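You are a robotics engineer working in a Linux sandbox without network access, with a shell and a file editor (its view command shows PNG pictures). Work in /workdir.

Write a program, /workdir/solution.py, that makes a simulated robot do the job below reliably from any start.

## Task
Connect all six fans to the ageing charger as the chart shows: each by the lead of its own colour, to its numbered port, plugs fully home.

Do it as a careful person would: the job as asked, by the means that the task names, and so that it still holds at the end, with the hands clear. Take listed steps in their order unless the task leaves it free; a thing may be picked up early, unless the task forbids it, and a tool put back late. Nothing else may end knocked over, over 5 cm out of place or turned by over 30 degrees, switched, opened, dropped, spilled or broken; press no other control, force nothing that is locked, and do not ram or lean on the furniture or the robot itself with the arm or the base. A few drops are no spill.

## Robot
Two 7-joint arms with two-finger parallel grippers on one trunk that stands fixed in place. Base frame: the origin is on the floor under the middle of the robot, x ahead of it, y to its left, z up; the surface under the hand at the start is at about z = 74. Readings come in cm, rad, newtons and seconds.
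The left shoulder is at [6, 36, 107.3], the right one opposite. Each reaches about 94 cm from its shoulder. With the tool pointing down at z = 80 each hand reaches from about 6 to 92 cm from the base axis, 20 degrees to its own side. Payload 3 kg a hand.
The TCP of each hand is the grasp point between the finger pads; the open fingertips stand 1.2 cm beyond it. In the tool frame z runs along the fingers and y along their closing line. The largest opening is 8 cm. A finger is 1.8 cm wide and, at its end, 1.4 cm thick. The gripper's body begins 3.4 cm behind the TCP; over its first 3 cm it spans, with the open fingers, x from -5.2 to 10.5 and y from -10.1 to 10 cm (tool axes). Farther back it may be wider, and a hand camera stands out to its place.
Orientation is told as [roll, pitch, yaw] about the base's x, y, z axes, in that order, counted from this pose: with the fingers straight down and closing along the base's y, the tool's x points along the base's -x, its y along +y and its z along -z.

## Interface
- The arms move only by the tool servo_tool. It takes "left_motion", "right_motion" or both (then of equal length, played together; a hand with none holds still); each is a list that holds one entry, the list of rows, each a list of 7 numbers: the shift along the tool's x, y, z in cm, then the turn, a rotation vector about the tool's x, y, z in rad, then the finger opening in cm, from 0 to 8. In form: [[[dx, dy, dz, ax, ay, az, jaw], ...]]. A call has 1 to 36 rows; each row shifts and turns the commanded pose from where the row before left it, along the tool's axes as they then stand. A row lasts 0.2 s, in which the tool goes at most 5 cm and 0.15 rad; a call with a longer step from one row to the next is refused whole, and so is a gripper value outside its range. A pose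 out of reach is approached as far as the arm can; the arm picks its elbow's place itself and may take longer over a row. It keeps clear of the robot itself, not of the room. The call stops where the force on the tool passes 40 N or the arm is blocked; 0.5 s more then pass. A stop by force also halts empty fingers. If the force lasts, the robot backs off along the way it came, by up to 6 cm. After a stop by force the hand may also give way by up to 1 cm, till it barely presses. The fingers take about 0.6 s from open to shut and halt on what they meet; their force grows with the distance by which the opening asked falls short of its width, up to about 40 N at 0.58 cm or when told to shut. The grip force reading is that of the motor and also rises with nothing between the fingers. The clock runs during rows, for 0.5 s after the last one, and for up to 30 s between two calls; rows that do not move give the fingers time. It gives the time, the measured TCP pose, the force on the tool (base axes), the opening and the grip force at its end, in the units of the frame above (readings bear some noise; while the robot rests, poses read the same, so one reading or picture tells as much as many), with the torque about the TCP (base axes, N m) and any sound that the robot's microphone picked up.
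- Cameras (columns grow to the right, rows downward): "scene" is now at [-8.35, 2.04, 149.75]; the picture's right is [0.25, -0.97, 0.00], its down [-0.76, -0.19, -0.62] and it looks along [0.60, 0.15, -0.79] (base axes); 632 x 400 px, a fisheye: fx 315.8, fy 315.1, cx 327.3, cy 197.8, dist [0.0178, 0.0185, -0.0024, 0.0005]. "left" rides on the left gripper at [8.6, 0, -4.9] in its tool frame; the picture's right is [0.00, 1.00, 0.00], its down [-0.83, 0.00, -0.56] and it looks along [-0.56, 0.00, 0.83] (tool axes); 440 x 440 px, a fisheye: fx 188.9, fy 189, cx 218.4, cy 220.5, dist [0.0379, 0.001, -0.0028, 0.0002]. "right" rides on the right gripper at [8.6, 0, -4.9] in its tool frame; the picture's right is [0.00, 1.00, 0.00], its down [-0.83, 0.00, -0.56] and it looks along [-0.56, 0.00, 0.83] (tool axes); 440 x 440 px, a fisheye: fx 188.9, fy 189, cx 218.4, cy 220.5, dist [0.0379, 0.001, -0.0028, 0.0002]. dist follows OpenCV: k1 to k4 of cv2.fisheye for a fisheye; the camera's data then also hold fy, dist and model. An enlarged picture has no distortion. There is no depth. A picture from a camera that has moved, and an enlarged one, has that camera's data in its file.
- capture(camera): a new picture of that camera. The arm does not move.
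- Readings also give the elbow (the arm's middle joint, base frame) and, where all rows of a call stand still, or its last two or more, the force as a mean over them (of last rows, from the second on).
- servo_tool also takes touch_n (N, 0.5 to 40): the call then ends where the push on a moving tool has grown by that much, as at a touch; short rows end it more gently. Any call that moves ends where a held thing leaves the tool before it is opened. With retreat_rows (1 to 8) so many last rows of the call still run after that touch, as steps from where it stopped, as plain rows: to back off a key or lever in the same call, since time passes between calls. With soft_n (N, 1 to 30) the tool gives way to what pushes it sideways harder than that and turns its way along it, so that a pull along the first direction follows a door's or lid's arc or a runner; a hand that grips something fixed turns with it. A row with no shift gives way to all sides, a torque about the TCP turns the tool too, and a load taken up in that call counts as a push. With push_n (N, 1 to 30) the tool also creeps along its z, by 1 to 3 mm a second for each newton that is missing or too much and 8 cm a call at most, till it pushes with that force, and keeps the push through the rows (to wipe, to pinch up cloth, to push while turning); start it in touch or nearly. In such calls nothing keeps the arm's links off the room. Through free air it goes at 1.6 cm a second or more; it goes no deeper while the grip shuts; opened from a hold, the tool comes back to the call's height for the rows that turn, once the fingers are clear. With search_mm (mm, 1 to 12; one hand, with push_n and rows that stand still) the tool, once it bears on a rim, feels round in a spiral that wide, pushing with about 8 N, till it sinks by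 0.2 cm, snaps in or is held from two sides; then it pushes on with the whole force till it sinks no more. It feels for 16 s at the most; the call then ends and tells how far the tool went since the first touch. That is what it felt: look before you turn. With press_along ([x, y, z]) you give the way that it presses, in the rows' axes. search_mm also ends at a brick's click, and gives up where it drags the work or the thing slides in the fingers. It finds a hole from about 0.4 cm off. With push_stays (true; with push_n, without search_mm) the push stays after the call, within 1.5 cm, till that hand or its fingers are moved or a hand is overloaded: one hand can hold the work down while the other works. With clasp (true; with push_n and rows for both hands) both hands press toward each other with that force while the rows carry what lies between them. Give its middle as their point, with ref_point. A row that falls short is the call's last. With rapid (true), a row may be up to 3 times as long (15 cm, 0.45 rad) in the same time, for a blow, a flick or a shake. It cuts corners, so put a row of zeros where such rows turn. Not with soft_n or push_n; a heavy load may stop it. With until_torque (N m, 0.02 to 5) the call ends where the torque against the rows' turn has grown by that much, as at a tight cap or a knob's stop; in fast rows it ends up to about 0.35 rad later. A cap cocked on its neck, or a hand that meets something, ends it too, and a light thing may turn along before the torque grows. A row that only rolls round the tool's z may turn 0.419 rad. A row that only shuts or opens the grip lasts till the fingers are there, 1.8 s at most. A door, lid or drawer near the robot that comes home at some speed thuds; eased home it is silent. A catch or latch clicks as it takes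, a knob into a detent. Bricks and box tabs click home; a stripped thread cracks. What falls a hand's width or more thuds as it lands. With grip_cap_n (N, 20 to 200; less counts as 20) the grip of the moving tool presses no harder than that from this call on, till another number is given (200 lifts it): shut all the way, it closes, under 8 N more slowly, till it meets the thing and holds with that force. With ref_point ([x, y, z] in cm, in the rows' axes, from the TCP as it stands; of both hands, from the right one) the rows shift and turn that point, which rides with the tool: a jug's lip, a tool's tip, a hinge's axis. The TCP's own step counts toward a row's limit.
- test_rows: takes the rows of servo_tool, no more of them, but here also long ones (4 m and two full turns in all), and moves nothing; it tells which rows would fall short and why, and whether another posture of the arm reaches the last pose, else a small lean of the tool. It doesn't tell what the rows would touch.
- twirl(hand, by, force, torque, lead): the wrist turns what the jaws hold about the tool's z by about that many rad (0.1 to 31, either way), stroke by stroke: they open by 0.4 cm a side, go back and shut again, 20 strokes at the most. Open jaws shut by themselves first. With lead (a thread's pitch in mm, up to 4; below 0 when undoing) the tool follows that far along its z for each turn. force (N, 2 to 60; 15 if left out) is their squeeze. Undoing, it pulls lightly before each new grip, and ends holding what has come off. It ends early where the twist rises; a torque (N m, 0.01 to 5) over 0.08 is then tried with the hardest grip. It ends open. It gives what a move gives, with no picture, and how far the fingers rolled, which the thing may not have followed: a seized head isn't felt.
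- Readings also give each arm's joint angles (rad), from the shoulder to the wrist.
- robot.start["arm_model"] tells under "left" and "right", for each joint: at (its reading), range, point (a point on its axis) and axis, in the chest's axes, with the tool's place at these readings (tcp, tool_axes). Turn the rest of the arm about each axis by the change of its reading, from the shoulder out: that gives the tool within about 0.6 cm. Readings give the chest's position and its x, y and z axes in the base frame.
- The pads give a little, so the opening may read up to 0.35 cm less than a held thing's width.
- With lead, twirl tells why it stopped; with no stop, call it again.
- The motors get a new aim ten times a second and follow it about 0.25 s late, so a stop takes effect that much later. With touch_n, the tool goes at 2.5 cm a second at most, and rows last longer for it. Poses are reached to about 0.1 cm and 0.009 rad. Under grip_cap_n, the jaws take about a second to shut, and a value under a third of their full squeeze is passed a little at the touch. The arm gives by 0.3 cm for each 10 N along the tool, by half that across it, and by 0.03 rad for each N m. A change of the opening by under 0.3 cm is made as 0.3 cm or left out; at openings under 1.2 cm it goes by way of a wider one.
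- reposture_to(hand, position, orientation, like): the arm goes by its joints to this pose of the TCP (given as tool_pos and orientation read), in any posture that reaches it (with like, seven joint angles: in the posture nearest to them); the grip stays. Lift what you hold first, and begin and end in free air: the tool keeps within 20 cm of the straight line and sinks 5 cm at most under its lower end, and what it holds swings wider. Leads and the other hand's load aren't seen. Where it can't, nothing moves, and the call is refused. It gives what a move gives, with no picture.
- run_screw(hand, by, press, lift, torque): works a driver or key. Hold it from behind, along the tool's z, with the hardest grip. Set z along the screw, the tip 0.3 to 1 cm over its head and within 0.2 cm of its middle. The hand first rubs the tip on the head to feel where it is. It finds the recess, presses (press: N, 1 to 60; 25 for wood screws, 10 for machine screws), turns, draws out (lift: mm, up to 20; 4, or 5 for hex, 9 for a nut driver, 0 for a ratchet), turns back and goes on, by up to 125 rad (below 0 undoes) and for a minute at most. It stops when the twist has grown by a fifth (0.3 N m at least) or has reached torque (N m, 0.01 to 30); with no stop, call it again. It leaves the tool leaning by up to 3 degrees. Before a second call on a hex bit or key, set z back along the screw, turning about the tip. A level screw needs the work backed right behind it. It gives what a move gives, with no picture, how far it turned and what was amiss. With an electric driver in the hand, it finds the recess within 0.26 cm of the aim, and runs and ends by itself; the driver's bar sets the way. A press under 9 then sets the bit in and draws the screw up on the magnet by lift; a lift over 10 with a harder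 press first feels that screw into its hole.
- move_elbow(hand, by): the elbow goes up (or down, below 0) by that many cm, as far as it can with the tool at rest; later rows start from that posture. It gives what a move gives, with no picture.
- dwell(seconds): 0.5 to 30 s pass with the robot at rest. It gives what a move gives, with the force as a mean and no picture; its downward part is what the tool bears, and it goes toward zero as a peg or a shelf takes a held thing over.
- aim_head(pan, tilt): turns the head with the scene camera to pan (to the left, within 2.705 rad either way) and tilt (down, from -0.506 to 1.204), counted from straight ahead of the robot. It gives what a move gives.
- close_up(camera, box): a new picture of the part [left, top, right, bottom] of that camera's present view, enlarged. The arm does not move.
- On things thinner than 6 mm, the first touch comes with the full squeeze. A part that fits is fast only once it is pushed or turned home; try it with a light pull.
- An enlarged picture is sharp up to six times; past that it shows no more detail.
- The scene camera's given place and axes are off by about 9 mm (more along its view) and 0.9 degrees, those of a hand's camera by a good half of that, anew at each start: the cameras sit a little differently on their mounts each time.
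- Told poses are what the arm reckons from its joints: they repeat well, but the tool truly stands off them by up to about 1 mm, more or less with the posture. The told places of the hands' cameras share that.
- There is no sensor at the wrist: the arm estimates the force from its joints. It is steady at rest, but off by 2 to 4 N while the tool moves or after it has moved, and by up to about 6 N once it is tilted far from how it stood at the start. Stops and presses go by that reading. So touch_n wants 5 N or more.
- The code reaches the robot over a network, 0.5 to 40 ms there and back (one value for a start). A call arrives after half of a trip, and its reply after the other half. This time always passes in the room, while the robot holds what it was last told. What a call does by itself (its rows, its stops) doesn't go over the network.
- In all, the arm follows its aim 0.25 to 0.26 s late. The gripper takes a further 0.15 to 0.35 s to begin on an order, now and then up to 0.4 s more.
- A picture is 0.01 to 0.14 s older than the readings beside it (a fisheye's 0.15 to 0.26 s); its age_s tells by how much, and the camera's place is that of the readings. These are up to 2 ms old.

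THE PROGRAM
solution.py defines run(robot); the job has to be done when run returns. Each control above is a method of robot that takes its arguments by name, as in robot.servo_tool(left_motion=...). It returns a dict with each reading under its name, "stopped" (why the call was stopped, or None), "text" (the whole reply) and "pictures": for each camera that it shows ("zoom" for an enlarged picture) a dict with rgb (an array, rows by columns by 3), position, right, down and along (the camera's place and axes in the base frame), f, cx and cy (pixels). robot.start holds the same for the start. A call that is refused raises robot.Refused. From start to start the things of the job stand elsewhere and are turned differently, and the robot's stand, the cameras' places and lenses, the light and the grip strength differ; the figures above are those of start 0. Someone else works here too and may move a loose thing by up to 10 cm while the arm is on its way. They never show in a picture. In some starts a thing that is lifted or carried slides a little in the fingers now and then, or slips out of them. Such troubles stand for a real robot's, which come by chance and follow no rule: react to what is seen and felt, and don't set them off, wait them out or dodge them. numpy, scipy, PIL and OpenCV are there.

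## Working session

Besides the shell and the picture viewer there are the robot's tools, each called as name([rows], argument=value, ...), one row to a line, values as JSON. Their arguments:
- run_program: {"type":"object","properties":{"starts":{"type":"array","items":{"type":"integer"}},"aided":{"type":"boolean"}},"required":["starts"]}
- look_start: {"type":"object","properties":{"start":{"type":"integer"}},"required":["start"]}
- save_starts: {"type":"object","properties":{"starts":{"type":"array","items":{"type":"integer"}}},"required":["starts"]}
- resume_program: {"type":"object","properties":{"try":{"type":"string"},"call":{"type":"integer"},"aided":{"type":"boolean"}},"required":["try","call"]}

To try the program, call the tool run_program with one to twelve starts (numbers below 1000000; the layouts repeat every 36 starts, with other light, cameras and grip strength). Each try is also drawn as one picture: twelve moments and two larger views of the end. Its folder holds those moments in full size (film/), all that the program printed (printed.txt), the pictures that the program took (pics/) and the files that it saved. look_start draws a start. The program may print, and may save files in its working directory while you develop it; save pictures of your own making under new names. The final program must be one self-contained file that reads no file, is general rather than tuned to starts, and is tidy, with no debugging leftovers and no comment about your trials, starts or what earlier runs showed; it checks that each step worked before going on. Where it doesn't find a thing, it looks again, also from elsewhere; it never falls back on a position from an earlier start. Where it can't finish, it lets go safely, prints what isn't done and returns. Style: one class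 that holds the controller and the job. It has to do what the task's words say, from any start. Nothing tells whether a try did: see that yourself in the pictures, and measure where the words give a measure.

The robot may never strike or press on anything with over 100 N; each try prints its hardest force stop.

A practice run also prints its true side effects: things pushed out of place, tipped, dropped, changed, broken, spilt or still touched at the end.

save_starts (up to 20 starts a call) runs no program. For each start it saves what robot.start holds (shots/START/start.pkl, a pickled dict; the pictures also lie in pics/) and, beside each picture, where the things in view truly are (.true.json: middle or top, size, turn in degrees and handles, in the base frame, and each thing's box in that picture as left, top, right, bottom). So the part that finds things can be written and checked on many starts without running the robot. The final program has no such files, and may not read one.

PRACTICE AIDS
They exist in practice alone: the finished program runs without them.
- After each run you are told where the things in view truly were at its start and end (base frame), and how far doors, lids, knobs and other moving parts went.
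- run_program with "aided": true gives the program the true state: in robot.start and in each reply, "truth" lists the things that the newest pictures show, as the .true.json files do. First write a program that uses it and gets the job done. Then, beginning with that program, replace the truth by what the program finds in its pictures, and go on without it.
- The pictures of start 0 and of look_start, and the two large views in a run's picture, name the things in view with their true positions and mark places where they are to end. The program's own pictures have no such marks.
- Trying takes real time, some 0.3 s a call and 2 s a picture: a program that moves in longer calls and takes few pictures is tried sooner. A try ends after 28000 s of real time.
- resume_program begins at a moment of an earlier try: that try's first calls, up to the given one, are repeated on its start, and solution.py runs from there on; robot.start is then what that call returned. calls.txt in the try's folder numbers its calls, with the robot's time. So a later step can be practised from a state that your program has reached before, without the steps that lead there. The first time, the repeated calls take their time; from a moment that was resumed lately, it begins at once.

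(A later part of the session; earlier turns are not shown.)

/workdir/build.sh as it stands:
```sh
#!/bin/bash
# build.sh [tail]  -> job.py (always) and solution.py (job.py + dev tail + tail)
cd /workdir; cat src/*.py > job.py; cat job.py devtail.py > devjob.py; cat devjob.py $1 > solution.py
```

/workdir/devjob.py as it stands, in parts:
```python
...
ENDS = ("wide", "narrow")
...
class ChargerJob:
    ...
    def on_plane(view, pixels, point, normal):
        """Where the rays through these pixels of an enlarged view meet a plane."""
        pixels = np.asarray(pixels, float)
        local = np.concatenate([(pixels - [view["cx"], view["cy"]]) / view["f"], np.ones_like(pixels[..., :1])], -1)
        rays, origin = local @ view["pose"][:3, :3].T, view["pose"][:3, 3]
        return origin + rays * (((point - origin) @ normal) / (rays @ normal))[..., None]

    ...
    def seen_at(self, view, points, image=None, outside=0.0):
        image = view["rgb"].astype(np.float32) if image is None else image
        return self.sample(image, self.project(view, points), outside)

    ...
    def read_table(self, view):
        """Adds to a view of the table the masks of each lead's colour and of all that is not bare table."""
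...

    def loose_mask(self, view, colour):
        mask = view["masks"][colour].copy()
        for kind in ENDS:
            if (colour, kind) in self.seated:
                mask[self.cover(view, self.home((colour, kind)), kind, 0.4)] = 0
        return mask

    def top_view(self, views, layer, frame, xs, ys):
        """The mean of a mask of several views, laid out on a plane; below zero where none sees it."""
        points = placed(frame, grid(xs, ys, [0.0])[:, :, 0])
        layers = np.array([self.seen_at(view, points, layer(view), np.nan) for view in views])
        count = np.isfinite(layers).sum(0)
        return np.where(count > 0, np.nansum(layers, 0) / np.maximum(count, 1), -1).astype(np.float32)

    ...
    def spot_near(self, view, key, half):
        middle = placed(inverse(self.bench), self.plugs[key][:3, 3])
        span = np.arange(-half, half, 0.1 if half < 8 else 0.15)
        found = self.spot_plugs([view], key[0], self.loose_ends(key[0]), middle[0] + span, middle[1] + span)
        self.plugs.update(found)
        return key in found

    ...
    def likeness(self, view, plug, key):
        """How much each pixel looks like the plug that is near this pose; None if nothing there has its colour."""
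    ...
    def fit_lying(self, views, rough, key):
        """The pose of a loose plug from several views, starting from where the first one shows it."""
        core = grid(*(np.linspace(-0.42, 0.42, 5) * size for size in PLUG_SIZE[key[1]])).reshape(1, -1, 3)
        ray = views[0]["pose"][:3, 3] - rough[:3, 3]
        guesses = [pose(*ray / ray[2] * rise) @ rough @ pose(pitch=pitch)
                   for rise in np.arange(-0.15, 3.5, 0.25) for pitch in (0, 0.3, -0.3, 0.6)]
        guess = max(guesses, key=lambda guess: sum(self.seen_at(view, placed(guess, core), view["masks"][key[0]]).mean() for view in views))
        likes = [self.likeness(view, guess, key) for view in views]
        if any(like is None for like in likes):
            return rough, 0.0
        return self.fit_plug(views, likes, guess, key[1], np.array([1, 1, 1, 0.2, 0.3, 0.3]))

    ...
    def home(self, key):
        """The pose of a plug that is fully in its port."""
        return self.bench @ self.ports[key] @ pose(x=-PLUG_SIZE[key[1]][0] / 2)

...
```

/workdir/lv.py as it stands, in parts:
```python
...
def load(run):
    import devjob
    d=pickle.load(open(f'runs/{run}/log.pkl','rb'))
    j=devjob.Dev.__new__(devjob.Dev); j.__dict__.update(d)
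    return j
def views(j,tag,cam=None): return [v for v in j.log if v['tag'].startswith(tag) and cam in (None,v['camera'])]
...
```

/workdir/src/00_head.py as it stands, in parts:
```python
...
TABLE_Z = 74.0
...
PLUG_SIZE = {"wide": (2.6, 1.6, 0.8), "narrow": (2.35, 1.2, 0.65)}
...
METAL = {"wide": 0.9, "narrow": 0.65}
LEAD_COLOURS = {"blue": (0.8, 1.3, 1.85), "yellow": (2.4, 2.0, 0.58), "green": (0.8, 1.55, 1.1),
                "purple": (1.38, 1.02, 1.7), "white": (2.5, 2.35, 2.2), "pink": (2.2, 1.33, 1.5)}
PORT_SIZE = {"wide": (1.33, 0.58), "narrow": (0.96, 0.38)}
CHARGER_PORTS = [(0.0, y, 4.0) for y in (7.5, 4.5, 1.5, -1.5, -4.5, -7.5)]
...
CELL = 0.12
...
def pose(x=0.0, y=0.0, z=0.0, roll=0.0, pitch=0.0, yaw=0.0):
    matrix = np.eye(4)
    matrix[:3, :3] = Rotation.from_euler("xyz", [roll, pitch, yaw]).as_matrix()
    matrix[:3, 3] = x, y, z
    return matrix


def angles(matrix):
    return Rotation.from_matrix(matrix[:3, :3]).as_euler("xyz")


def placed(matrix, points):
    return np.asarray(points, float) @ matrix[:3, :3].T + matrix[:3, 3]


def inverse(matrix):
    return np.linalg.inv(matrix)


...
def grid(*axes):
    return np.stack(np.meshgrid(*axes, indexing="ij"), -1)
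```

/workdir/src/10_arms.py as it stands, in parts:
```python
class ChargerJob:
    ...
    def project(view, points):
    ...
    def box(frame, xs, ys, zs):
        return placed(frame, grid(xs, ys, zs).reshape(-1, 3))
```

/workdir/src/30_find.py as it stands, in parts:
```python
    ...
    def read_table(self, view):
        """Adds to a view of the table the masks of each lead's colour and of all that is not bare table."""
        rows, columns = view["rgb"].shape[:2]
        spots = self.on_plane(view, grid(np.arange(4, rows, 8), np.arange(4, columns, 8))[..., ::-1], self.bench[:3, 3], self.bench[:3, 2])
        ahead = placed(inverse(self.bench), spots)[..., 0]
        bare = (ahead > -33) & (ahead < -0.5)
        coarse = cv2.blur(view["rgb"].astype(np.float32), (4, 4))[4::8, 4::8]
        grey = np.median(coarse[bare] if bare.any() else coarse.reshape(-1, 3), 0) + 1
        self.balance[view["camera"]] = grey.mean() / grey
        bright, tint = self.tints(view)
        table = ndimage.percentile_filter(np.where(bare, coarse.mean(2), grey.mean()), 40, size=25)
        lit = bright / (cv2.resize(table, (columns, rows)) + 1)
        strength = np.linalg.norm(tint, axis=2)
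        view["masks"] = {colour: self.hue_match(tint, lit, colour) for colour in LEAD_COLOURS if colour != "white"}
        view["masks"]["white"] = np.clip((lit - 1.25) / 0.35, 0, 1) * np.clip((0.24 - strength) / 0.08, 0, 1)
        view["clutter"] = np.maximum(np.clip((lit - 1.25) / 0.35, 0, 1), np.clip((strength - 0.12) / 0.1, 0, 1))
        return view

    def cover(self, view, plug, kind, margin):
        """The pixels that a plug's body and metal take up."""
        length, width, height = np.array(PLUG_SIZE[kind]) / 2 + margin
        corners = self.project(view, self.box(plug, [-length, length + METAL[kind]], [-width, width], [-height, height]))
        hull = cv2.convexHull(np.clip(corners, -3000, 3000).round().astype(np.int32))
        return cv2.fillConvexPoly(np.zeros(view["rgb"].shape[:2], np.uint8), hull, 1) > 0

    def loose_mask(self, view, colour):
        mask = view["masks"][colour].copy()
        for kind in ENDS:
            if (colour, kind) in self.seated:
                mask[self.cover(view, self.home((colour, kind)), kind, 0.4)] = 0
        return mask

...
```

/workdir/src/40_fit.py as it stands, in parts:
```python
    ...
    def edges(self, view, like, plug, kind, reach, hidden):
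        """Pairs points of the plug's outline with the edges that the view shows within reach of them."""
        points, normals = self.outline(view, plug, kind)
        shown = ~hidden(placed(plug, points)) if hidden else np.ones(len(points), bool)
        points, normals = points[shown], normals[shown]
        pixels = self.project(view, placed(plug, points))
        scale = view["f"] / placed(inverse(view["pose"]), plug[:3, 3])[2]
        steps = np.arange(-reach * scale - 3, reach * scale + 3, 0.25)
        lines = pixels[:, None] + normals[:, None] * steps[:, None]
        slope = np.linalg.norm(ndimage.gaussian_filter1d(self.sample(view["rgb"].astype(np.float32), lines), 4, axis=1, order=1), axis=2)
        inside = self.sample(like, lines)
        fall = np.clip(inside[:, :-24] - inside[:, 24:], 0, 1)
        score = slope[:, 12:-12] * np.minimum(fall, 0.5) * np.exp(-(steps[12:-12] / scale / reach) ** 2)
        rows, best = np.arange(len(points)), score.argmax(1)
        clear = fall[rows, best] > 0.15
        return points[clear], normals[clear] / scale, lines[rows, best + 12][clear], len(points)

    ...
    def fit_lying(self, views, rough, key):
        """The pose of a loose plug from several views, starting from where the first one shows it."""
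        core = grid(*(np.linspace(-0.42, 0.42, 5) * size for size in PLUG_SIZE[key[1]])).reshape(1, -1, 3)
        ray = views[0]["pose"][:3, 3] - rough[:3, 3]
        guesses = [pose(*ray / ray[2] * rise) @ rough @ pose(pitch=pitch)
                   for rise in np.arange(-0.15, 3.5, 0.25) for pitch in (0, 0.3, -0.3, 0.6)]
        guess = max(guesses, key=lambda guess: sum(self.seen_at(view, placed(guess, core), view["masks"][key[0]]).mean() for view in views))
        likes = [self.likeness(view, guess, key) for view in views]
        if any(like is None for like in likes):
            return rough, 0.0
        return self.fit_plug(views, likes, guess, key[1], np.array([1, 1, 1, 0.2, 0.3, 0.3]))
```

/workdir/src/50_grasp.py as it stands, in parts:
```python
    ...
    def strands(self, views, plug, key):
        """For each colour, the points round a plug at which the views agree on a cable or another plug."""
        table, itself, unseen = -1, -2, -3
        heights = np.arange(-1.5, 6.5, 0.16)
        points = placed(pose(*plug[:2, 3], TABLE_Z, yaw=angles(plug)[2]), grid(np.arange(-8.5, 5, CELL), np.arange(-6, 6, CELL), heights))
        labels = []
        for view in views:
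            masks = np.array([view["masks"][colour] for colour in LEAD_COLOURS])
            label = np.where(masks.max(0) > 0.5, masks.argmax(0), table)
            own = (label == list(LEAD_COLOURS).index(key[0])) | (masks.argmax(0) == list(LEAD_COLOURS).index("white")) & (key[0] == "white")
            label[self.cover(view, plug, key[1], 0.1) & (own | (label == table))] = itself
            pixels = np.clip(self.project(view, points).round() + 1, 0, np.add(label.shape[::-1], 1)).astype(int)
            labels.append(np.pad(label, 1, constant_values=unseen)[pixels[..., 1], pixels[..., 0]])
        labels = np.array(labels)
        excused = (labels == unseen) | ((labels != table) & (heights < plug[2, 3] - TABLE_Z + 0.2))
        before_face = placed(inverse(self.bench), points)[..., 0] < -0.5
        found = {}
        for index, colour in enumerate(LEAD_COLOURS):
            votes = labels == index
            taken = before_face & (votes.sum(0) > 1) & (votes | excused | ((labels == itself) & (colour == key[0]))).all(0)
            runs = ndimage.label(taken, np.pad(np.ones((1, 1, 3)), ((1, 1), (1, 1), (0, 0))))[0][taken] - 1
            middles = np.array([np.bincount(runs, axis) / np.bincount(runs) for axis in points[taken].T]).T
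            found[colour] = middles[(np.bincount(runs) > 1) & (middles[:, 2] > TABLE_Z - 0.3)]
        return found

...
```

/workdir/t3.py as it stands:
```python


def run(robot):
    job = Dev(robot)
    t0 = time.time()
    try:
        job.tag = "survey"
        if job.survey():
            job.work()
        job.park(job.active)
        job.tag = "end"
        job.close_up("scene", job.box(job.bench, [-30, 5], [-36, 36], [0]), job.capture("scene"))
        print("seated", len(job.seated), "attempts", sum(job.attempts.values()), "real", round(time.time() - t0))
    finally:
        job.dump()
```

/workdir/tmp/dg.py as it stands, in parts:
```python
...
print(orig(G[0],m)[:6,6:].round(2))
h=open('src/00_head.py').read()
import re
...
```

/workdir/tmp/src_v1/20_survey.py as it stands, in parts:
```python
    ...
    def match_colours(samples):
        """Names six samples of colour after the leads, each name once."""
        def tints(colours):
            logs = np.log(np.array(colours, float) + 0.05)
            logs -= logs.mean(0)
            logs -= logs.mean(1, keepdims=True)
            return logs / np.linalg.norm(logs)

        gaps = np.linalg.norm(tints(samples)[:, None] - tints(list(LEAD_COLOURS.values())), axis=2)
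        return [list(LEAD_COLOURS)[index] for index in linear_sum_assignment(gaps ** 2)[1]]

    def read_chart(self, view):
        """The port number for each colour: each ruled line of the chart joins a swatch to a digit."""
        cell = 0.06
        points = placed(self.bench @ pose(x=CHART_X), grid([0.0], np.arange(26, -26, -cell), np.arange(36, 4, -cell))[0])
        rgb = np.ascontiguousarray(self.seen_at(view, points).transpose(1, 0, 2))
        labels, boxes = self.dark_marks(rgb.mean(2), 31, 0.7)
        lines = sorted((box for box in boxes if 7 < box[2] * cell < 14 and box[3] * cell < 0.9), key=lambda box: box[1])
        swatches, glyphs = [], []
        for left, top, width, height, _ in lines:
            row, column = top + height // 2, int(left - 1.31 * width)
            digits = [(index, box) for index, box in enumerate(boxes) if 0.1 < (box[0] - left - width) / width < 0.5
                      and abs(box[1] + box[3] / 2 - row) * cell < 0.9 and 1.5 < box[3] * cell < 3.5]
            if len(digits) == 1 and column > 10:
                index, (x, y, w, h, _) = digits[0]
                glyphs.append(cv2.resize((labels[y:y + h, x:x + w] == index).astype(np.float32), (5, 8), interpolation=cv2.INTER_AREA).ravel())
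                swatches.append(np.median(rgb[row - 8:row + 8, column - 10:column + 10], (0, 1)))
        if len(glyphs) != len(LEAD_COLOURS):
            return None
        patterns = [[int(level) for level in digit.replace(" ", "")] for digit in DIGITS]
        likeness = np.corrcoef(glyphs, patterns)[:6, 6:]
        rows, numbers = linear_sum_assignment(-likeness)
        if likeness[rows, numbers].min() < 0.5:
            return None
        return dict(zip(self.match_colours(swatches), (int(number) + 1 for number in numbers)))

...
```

View /workdir/tmp/m.png

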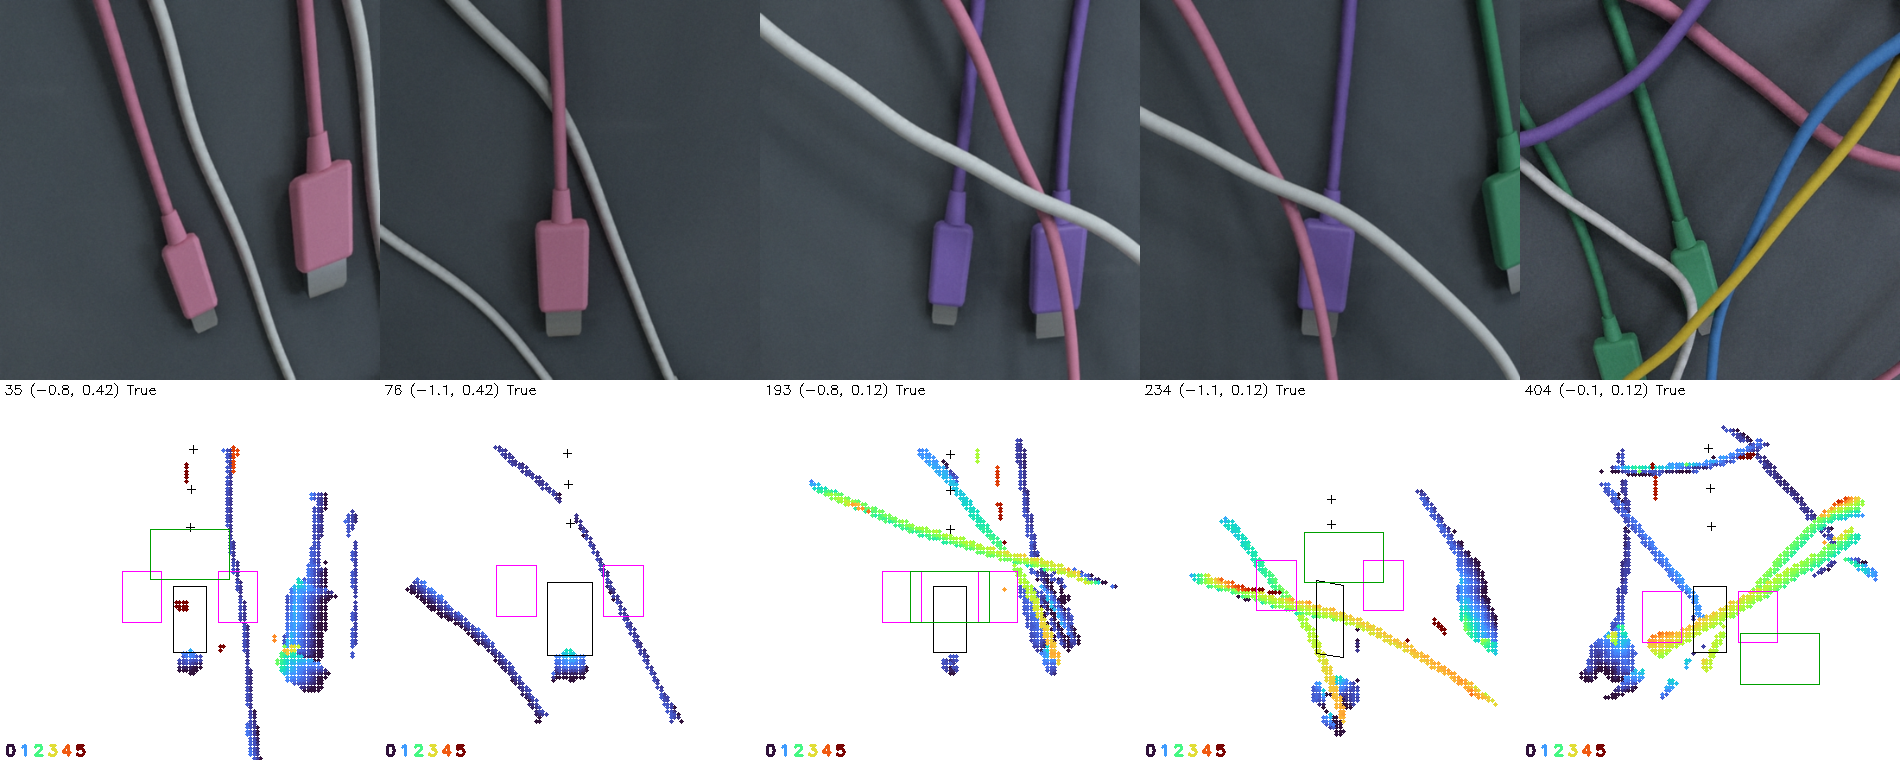

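```bash
cd /workdir && python3 - <<'EOF'
s=open('src/30_find.py').read()
old=s[s.index("    def cover(self"):s.index("    def loose_mask")]
new='''    def cover(self, view, plug, kind, margin, metal=False):
        """The pixels that a plug's body, or its metal, takes up."""
        length, width, height = np.array(PLUG_SIZE[kind]) / 2 + margin
        span = [length - 2 * margin, length + METAL[kind]] if metal else [-length, length]
        corners = self.project(view, self.box(plug, span, [-width, width], [-height, height]))
        hull = cv2.convexHull(np.clip(corners, -3000, 3000).round().astype(np.int32))
        return cv2.fillConvexPoly(np.zeros(view["rgb"].shape[:2], np.uint8), hull, 1) > 0

    def labels(self, view, plug, key):
        """What each pixel shows: a lead (by its colour's index), the bare table, or the plug at that pose itself."""
        masks = np.array([view["masks"][colour] for colour in COLOURS])
        label = np.where(masks.max(0) > 0.5, masks.argmax(0), BARE)
        label[self.cover(view, plug, key[1], 0.1) & np.isin(label, [BARE, COLOURS.index(key[0])])] = ITSELF
        label[self.cover(view, plug, key[1], 0.1, metal=True) & (label == COLOURS.index("white"))] = ITSELF
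        return label

'''
s=s.replace(old,new)
s=s.replace("for colour in LEAD_COLOURS","for colour in COLOURS")
open('src/30_find.py','w').write(s)
s=open('src/00_head.py').read()
s=s.replace('PORT_SIZE =','COLOURS = tuple(LEAD_COLOURS)\nBARE, ITSELF, UNSEEN = -1, -2, -3\nPORT_SIZE =',1)
open('src/00_head.py','w').write(s)
s=open('src/20_survey.py').read()
s=s.replace("list(LEAD_COLOURS)[index]","COLOURS[index]").replace("len(LEAD_COLOURS)","len(COLOURS)")
open('src/20_survey.py','w').write(s)
s=open('src/50_grasp.py').read()
old=s[s.index("        table, itself, unseen"):s.index("            runs = ndimage")]
new='''        heights = np.arange(-1.5, 6, 0.16)
        points = placed(pose(*plug[:2, 3], TABLE_Z, yaw=angles(plug)[2]), grid(np.arange(-8.5, 5, CELL), np.arange(-6, 6, CELL), heights))
        labels = []
        for view in views:
            label = np.pad(self.labels(view, plug, key), 1, constant_values=UNSEEN)
            pixels = np.clip(self.project(view, points).round() + 1, 0, np.array(label.shape[::-1]) - 1).astype(int)
            labels.append(label[pixels[..., 1], pixels[..., 0]])
        labels = np.array(labels)
        excused = ((labels == UNSEEN) & (heights < 4)) | ((labels != BARE) & (heights < plug[2, 3] - TABLE_Z + 0.2))
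        before_face = placed(inverse(self.bench), points)[..., 0] < -0.5
        found = {}
        for index, colour in enumerate(COLOURS):
            votes = labels == index
            taken = before_face & (votes.sum(0) > 1) & (votes | excused | ((labels == ITSELF) & (colour == key[0]))).all(0)
'''
s=s.replace(old,new)
open('src/50_grasp.py','w').write(s)
s=open('src/40_fit.py').read()
s=s.replace("fall = np.clip(inside[:, :-24] - inside[:, 24:], 0, 1)","fall = np.nan_to_num(np.clip(inside[:, :-24] - inside[:, 24:], 0, 1))")
s=s.replace('''            return rough, 0.0
        return''','''            return rough, 0.0
        for view, like in zip(views, likes):
            like[~np.isin(self.labels(view, guess, key), [BARE, ITSELF, COLOURS.index(key[0])])] = np.nan
        return''')
open('src/40_fit.py','w').write(s)
EOF
./build.sh t3.py; PYTHONPATH=$PYTHONPATH:. python3 tmp/g2.py 018_start0 35,234,404,113,130
```

```text
grip (np.float64(1.58), (-0.8, 0.42), np.float64(2.0), np.True_, array([-0.067, -0.028,  0.002]))
35 ('pink', 'narrow') time 0.18 0.07
  heights near [0.18 0.26 0.26 0.42 0.42]
grip (np.float64(2.0), (-0.5, 0.12), np.float64(2.4), False, array([-0.143,  0.522, -0.072]))
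234 ('purple', 'wide') time 0.14 0.05
  heights near [-0.06  1.94  2.5   2.82  3.26]
grip (np.float64(1.33), (-0.1, 0.12), np.float64(2.0), np.True_, array([0.041, 0.   , 0.   ]))
404 ('green', 'narrow') time 0.15 0.06
  heights near [0.34 0.98 2.38 2.82 3.3 ]
grip (np.float64(0.59), (-0.8, 0.12), np.float64(2.61), np.True_, array([-0.012, -0.004, -0.3  ]))
113 ('white', 'narrow') time 0.15 0.05
grip (np.float64(-0.01), (-0.8, 0.12), np.float64(2.0), np.True_, array([-0.721,  0.   , -0.   ]))
130 ('white', 'narrow') time 0.15 0.06
```

View /workdir/tmp/m.png

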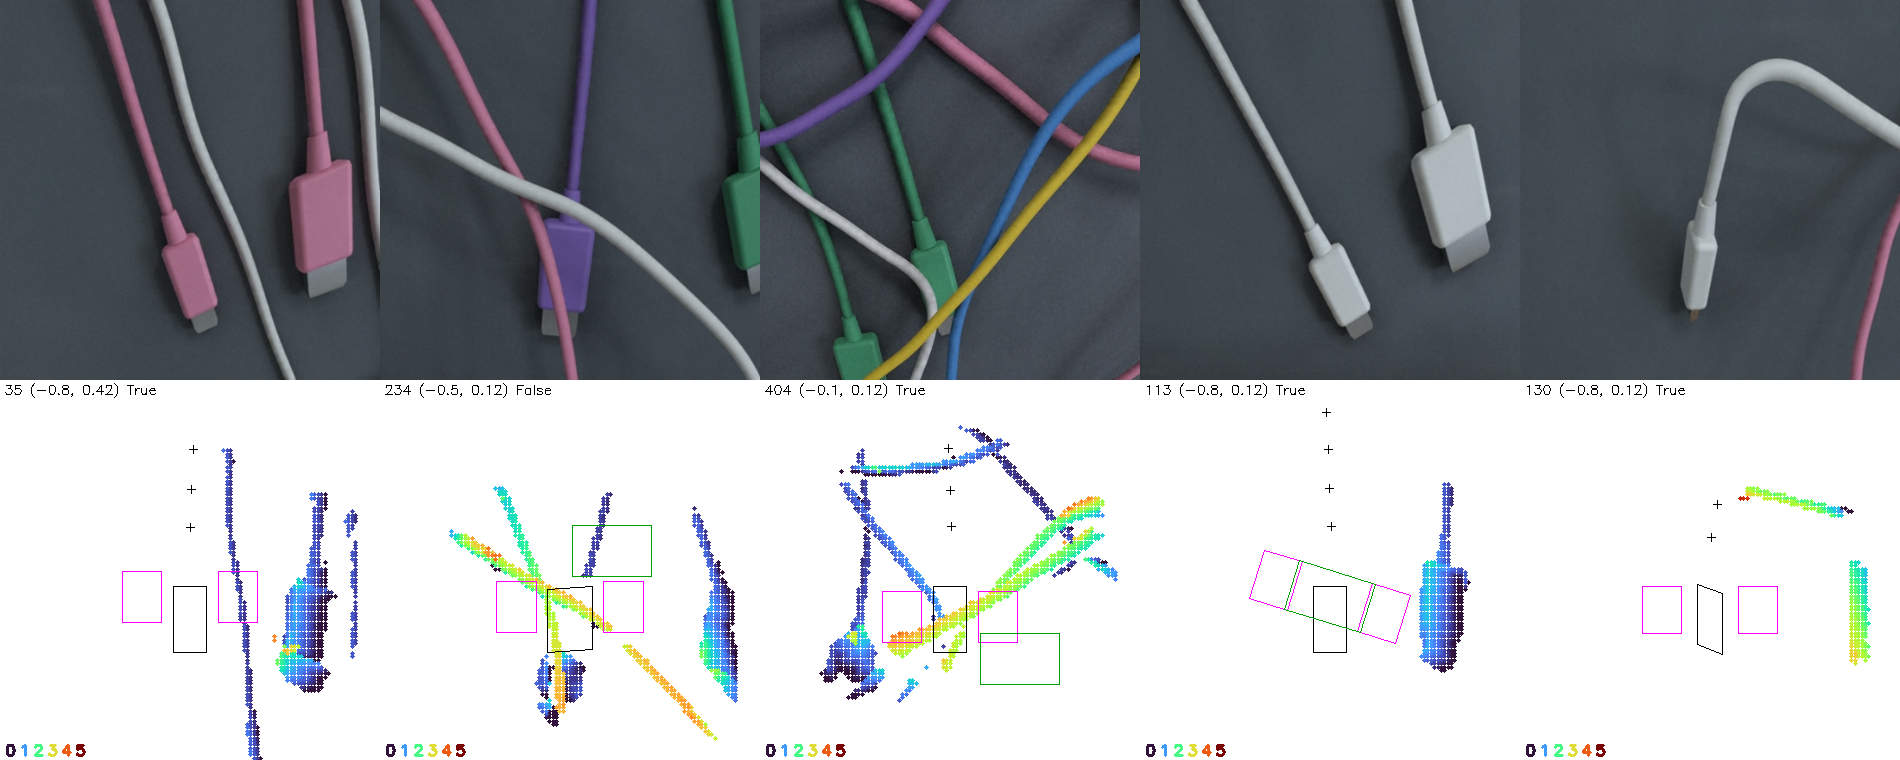

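```bash
cd /workdir && python3 - <<'EOF'
s=open('src/30_find.py').read()
old=s[s.index("    def loose_mask"):s.index("    def top_view")]
new='''    def loose_mask(self, view, colour):
        """The mask of a lead without its seated plugs; undecided where another lead may hide it."""
        mask = np.maximum(view["masks"][colour], 0.45 * np.max([view["masks"][other] for other in COLOURS], 0))
        for kind in ENDS:
            if (colour, kind) in self.seated:
                mask[self.cover(view, self.home((colour, kind)), kind, 0.4)] = 0
        return mask

'''
s=s.replace(old,new)
open('src/30_find.py','w').write(s)
s=open('src/40_fit.py').read()
old=s[s.index("        core = grid(*(np.linspace(-0.42"):s.index("        likes = [self.likeness(view, guess")]
new='''        core = grid(*(np.linspace(-0.45, 0.45, 5) * size for size in PLUG_SIZE[key[1]])).reshape(-1, 3)
        masks = [self.loose_mask(view, key[0]) for view in views]

        def likeliest(guesses):
            points = np.array([placed(guess, core) for guess in guesses])
            return guesses[sum(self.seen_at(view, points, mask).mean(1) for view, mask in zip(views, masks)).argmax()]

        guess = rough
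        for rises in (np.arange(-0.15, 3.5, 0.25), np.arange(-0.3, 0.31, 0.15)):
            ray = views[0]["pose"][:3, 3] - guess[:3, 3]
            guess = likeliest([pose(*ray / ray[2] * rise) @ guess @ pose(pitch=pitch) for rise in rises for pitch in (0, 0.25, -0.25, 0.5)])
            guess = likeliest([guess @ pose(x, y, yaw=yaw) for x in (0, 0.25, -0.25, 0.5, -0.5, 1, -1) for y in (0, 0.2, -0.2, 0.4, -0.4)
                               for yaw in (0, 0.15, -0.15, 0.3, -0.3)])
'''
s=s.replace(old,new)
open('src/40_fit.py','w').write(s)
EOF
./build.sh t3.py
cat > tmp/g3.py <<'EOF'
# refit all inspections in a run
from lv import *
from devjob import *
import sys,re
for run in sys.argv[1:]:
  j=load(run); j.note=lambda *a:None
  for line in open(f'runs/{run}/notes.txt'):
    m=re.match(r"\d+ #(\d+) inspect \('(\w+)', '(\w+)'\) \w+ (\S+) (.*)",line)
    if not m: continue
    c=int(m[1]); key=(m[2],m[3])
    i=[k for k,v in enumerate(j.log) if v['call']==c][0]
    vs=j.log[i-2:i+1]; j.bench=vs[0]['bench']; j.seated=vs[2].get('seated',set())
    for v in vs: j.read_table(v)
    mid=j.on_plane(vs[0],np.array(vs[0]['rgb'].shape[1::-1])/2,j.bench[:3,3],j.bench[:3,2])
    j.plugs[key]=pose(*mid); ok=j.spot_near(vs[0],key,7.5); plug,sh=j.fit_lying(vs,j.plugs[key],key)
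    old=np.array([float(x) for x in re.findall(r"-?\d+\.\d*",m[5])]); new=np.r_[placed(inverse(j.bench),plug[:3,3]),angles(plug)]
    if np.abs(old-new).max()>0.06 or sh<0.8: print(c,key,ok,m[4],round(sh,2),old,new)
EOF
PYTHONPATH=$PYTHONPATH:. python3 tmp/g3.py 018_start0 018_start8
```

```text
130 ('white', 'narrow') True 0.568 0.56 [-11.222 -33.39    1.23    0.726   0.417  -0.17 ] [-11.22  -33.39    1.229   0.724   0.417  -0.17 ]
234 ('purple', 'wide') True 0.784 0.74 [-8.154 -4.752  0.461  0.05   0.012 -0.112] [-8.156 -4.75   0.464  0.06   0.01  -0.112]
251 ('purple', 'wide') True 0.687 0.68 [-7.414  7.209  0.666  0.219  0.027  0.388] [-7.408  7.213  0.668  0.217  0.028  0.384]
363 ('yellow', 'narrow') True 1.0 1.0 [-7.202 18.927  0.353  0.084 -0.001 -0.038] [-7.201 18.925  0.355 -0.019 -0.    -0.038]
404 ('green', 'narrow') True 0.647 0.25 [-12.69    4.253   0.383  -0.018   0.      0.334] [-13.475   4.023   0.529   0.537   0.453   0.363]
418 ('green', 'narrow') True 0.6 0.38 [-12.763   4.148   0.355   0.282   0.      0.384] [-13.235   3.96    0.421  -0.145   0.079   0.366]
185 ('purple', 'wide') True 0.521 0.23 [-7.14  -9.924  0.399 -0.323 -0.001 -0.511] [ -6.918 -10.294  -0.097  -0.415   0.534  -0.763]
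378 ('green', 'wide') True 0.212 0.27 [-2.352 14.587  4.359 -0.545 -0.429  0.061] [-0.909 14.554  4.447  0.006  0.303  0.062]
384 ('green', 'wide') True 0.224 0.13 [-2.299 14.283  4.454  0.743 -0.446 -0.046] [-1.993 14.477  4.633  0.035  0.399  0.094]
390 ('green', 'wide') True 0.218 0.27 [-2.426 14.3    4.399  0.764 -0.519 -0.047] [-0.879 14.582  4.451 -0.008  0.29   0.065]
396 ('green', 'wide') True 0.172 0.21 [-2.279 14.494  4.288  0.054 -0.466 -0.006] [-1.801 14.628  4.844  0.462  0.389  2.784]
402 ('green', 'wide') True 0.198 0.25 [-2.441 14.628  4.41  -0.598 -0.411  0.034] [-2.032 14.637  4.826 -0.514  0.072  0.051]
408 ('green', 'wide') True 0.193 0.26 [-2.444 14.619  4.421 -0.567 -0.433  0.043] [-0.936 14.598  4.428  0.067  0.341  0.078]
414 ('green', 'wide') True 0.195 0.23 [-2.223 14.284  4.472  0.724 -0.445 -0.065] [-0.93  14.558  4.412  0.081  0.348  0.091]
420 ('green', 'wide') True 0.194 0.22 [-2.483 14.292  4.393  0.807 -0.51  -0.039] [-2.067 14.803  5.036 -0.265  0.42  -0.267]
426 ('green', 'wide') True 0.186 0.21 [-2.356 14.523  4.277 -0.185 -0.516  0.004] [-2.308 14.49   4.656 -1.014  0.061  0.012]
432 ('green', 'wide') True 0.167 0.28 [-2.291 14.479  4.239  0.043 -0.454 -0.011] [-1.115 14.261  4.745  0.597  0.142 -0.092]
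438 ('green', 'wide') True 0.169 0.21 [-2.559 14.33   4.379  0.718 -0.529 -0.055] [-1.818 14.272  4.781  0.547  0.268  0.519]
```

```bash
cd /workdir && python3 - <<'EOF'
s=open('src/40_fit.py').read()
s=s.replace("masks = [self.loose_mask(view, key[0]) for view in views]","masks = [np.interp(self.loose_mask(view, key[0]), [0, 0.4, 1], [-1.5, 0.8, 1]).astype(np.float32) for view in views]")
s=s.replace('''            return guesses[sum(self.seen_at(view, points, mask).mean(1) for view, mask in zip(views, masks)).argmax()]
''','''            score = sum(self.seen_at(view, points, mask).mean(1) for view, mask in zip(views, masks))
            return guesses[(score - 0.4 * np.abs(np.array(guesses)[:, 2, 0])).argmax()]
''')
open('src/40_fit.py','w').write(s)
EOF
./build.sh t3.py; PYTHONPATH=$PYTHONPATH:. python3 tmp/g3.py 018_start0 018_start8 | head -9
```

```text
130 ('white', 'narrow') True 0.568 0.55 [-11.222 -33.39    1.23    0.726   0.417  -0.17 ] [-11.211 -33.392   1.225   0.718   0.416  -0.173]
234 ('purple', 'wide') True 0.784 0.74 [-8.154 -4.752  0.461  0.05   0.012 -0.112] [-8.156 -4.751  0.464  0.061  0.009 -0.112]
251 ('purple', 'wide') True 0.687 0.69 [-7.414  7.209  0.666  0.219  0.027  0.388] [-7.409  7.212  0.667  0.216  0.028  0.384]
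363 ('yellow', 'narrow') True 1.0 1.0 [-7.202 18.927  0.353  0.084 -0.001 -0.038] [-7.201 18.925  0.355 -0.019 -0.    -0.038]
404 ('green', 'narrow') True 0.647 0.6 [-12.69    4.253   0.383  -0.018   0.      0.334] [-12.688   4.247   0.398   0.003  -0.017   0.33 ]
418 ('green', 'narrow') True 0.6 0.58 [-12.763   4.148   0.355   0.282   0.      0.384] [-12.682   4.179   0.383   0.164  -0.027   0.386]
185 ('purple', 'wide') True 0.521 0.49 [-7.14  -9.924  0.399 -0.323 -0.001 -0.511] [-7.134 -9.946  0.415  0.011 -0.029 -0.513]
378 ('green', 'wide') True 0.212 0.26 [-2.352 14.587  4.359 -0.545 -0.429  0.061] [-0.943 14.536  3.771  0.361  0.98  -0.1  ]
384 ('green', 'wide') True 0.224 0.26 [-2.299 14.283  4.454  0.743 -0.446 -0.046] [-1.149 14.596  4.03   0.309  0.973 -0.073]
```

run_program(starts=[0,8,1,15])

```text
start 0: the program ran to its end; ended at 709 s after 484 calls; force stops 0; side effects: none; picture: runs/022_start0/film.png
truly, at the start (base frame, cm): blue charge lead middle [46.4, 25.7, 74.2]; blue wide plug middle [60.2, 24.0, 74.4], turned -89.0 degrees; blue narrow plug middle [60.1, 28.0, 74.4], turned -89.0 degrees; yellow charge lead middle [46.9, 14.4, 74.2]; yellow wide plug middle [60.6, 11.9, 74.4], turned -92.0 degrees; yellow narrow plug middle [60.7, 15.9, 74.4], turned -92.0 degrees; green charge lead middle [44.9, -6.9, 74.3]; green wide plug middle [58.5, -1.9, 74.4], turned -66.0 degrees; green narrow plug middle [54.9, 1.6, 74.4], turned -70.0 degrees; purple charge lead middle [45.9, -8.0, 74.3]; purple wide plug middle [59.6, -7.9, 74.4], turned -85.0 degrees; purple narrow plug middle [59.4, -11.3, 74.4], turned -97.0 degrees; white charge lead middle [49.9, -28.9, 74.2]; white wide plug middle [60.7, -20.1, 74.4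], turned -57.0 degrees; white narrow plug middle [62.8, -23.5, 74.4], turned -57.0 degrees; pink charge lead middle [42.7, -33.2, 74.4]
truly, at the end (base frame, cm): blue charge lead middle [54.5, 13.5, 76.1]; blue wide plug middle [66.7, 1.5, 78.0], turned -90.0 degrees; blue narrow plug middle [66.7, 25.6, 79.0], turned -90.0 degrees; yellow charge lead middle [54.4, 7.2, 75.9]; yellow wide plug middle [66.7, -4.4, 77.9], turned -95.0 degrees; yellow narrow plug middle [66.7, 18.6, 79.0], turned -90.0 degrees; green charge lead middle [54.3, 4.3, 75.7]; green wide plug middle [66.7, 4.5, 77.9], turned -90.0 degrees; green narrow plug middle [66.9, 11.5, 79.0], turned -90.0 degrees; purple charge lead middle [55.5, -8.3, 75.8]; purple wide plug middle [66.7, -10.5, 77.9], turned -90.0 degrees; purple narrow plug middle [66.8, -17.4, 79.0], turned -90.0 degrees; white charge lead middle [54.9, -15.1, 76.1]; white wide plug middle [66.7, -1.5, 78.0], turned -90.0 degrees; white narrow plug middle [66.8, -24.5, 79.0], turned -90.0 degrees; pink charge lead middle [54.8, -19.1, 76.2]
seated 12 attempts 21 real 792

start 8: the program ran to its end; ended at 839 s after 557 calls; force stops 1, the hardest at 40 N; side effects: none; picture: runs/022_start8/film.png
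truly, at the start (base frame, cm): blue charge lead middle [53.7, 14.5, 74.2]; blue wide plug middle [66.3, 8.5, 74.4], turned -107.0 degrees; blue narrow plug middle [67.4, 12.3, 74.4], turned -107.0 degrees; yellow charge lead middle [46.3, -1.6, 74.3]; yellow wide plug middle [60.1, -0.2, 74.5], turned -76.0 degrees; yellow narrow plug middle [59.0, 3.8, 74.4], turned -80.0 degrees; green charge lead middle [54.6, -3.1, 74.3]; green wide plug middle [66.4, -10.0, 74.4], turned -109.0 degrees; green narrow plug middle [68.4, -6.5, 74.4], turned -112.0 degrees; purple charge lead middle [51.2, -17.0, 74.2]; purple wide plug middle [65.1, -17.3, 74.4], turned -100.0 degrees; purple narrow plug middle [64.5, -21.2, 74.4], turned -100.0 degrees; white charge lead middle [51.6, -29.3, 74.2]; white wide plug middle [65.6, -29.3, 74.4], turned -99.0 degrees; white narrow plug middle [65.0, -33.3, 74.4], turned -99.0 degrees; pink charge lead middle [53.4, -42.2, 74.2]
truly, at the end (base frame, cm): blue charge lead middle [59.6, 3.5, 76.2]; blue wide plug middle [71.7, -8.5, 78.0], turned -91.0 degrees; blue narrow plug middle [71.9, 15.5, 79.0], turned -90.0 degrees; yellow charge lead middle [59.7, -3.4, 76.0]; yellow wide plug middle [71.7, -14.6, 78.0], turned -87.0 degrees; yellow narrow plug middle [71.9, 8.5, 79.0], turned -90.0 degrees; green charge lead middle [58.5, -0.9, 75.7]; green wide plug middle [71.7, -5.4, 78.0], turned -91.0 degrees; green narrow plug middle [71.9, 1.5, 79.0], turned -90.0 degrees; purple charge lead middle [58.5, -23.9, 75.7]; purple wide plug middle [71.7, -20.5, 77.9], turned -90.0 degrees; purple narrow plug middle [71.9, -27.5, 79.0], turned -90.0 degrees; white charge lead middle [59.4, -23.1, 76.2]; white wide plug middle [71.7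, -11.5, 78.0], turned -88.0 degrees; white narrow plug middle [71.8, -34.5, 79.0], turned -90.0 degrees; pink charge lead middle [59.6, -29.6, 76.1]
seated 12 attempts 24 real 953

start 1: the program ran to its end; ended at 486 s after 339 calls; force stops 0; side effects: none; picture: runs/022_start1/film.png
truly, at the start (base frame, cm): blue charge lead middle [45.4, 10.7, 74.2]; blue wide plug middle [58.8, 14.0, 74.4], turned -67.0 degrees; blue narrow plug middle [57.5, 17.9, 74.4], turned -67.0 degrees; yellow charge lead middle [43.9, 3.1, 74.2]; yellow wide plug middle [58.0, 2.6, 74.4], turned -86.0 degrees; yellow narrow plug middle [57.1, 6.6, 74.4], turned -85.0 degrees; green charge lead middle [47.1, -7.1, 74.2]; green wide plug middle [60.9, -5.3, 74.4], turned -74.0 degrees; green narrow plug middle [59.7, -1.4, 74.4], turned -74.0 degrees; purple charge lead middle [48.5, -11.5, 74.3]; purple wide plug middle [62.1, -14.1, 74.4], turned -114.0 degrees; purple narrow plug middle [60.4, -17.7, 74.4], turned -114.0 degrees; white charge lead middle [38.6, -14.1, 74.2]; white wide plug middle [52.5, -13.7, 74.4], turned -97.0 degrees; white narrow plug middle [52.0, -17.6, 74.4], turned -97.0 degrees; pink charge lead middle [43.8, -31.9, 74.2]
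truly, at the end (base frame, cm): blue charge lead middle [54.6, 8.7, 76.2]; blue wide plug middle [66.7, -3.5, 78.0], turned -90.0 degrees; blue narrow plug middle [66.9, 20.4, 79.0], turned -90.0 degrees; yellow charge lead middle [54.6, 2.1, 75.9]; yellow wide plug middle [66.7, -9.5, 77.9], turned -89.0 degrees; yellow narrow plug middle [66.9, 13.4, 79.0], turned -90.0 degrees; green charge lead middle [53.6, 1.4, 75.7]; green wide plug middle [66.7, -0.5, 77.9], turned -89.0 degrees; green narrow plug middle [66.9, 6.5, 79.0], turned -90.0 degrees; purple charge lead middle [53.7, -18.3, 75.8]; purple wide plug middle [66.7, -15.5, 78.0], turned -89.0 degrees; purple narrow plug middle [66.9, -22.6, 79.0], turned -90.0 degrees; white charge lead middle [54.6, -18.2, 75.9]; white wide plug middle [66.7, -6.5, 77.9], turned -90.0 degrees; white narrow plug middle [66.9, -29.4, 79.0], turned -90.0 degrees; pink charge lead middle [54.7, -24.8, 76.2]
seated 12 attempts 13 real 540

start 15: the program ran to its end; ended at 677 s after 453 calls; force stops 1, the hardest at 40 N; side effects: none; picture: runs/022_start15/film.png
truly, at the start (base frame, cm): blue charge lead middle [49.4, 20.1, 74.2]; blue wide plug middle [62.7, 16.5, 74.4], turned -96.0 degrees; blue narrow plug middle [63.3, 20.4, 74.4], turned -95.0 degrees; yellow charge lead middle [55.4, 18.1, 74.3]; yellow wide plug middle [68.2, 12.2, 74.4], turned -105.0 degrees; yellow narrow plug middle [69.0, 16.2, 74.4], turned -105.0 degrees; green charge lead middle [57.3, 9.2, 74.2]; green wide plug middle [70.4, 4.4, 74.4], turned -102.0 degrees; green narrow plug middle [71.2, 8.3, 74.4], turned -102.0 degrees; purple charge lead middle [52.9, -1.9, 74.2]; purple wide plug middle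 [66.9, -1.4, 74.4], turned -96.0 degrees; purple narrow plug middle [66.4, -5.4, 74.4], turned -96.0 degrees; white charge lead middle [55.2, -23.2, 74.2]; white wide plug middle [68.6, -19.4, 74.4], turned -83.0 degrees; white narrow plug middle [69.1, -23.4, 74.4], turned -83.0 degrees; pink charge lead middle [57.8, -32.2, 74.2]
truly, at the end (base frame, cm): blue charge lead middle [65.2, 12.3, 76.2]; blue wide plug middle [76.7, 1.5, 78.0], turned -90.0 degrees; blue narrow plug middle [76.9, 25.5, 79.0], turned -90.0 degrees; yellow charge lead middle [64.8, 8.4, 75.7]; yellow wide plug middle [76.7, -4.5, 78.0], turned -90.0 degrees; yellow narrow plug middle [76.8, 18.6, 79.0], turned -90.0 degrees; green charge lead middle [67.1, 3.3, 75.9]; green wide plug middle [76.7, 4.6, 78.0], turned -94.0 degrees; green narrow plug middle [76.8, 11.5, 78.9], turned -90.0 degrees; purple charge lead middle [63.5, -14.7, 75.7]; purple wide plug middle [76.7, -10.6, 78.0], turned -86.0 degrees; purple narrow plug middle [76.9, -17.4, 79.0], turned -90.0 degrees; white charge lead middle [64.5, -13.4, 76.0]; white wide plug middle [76.7, -1.6, 78.0], turned -85.0 degrees; white narrow plug middle [76.9, -24.5, 79.0], turned -90.0 degrees; pink charge lead middle [64.6, -19.5, 76.1]
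seated 12 attempts 21 real 788
```

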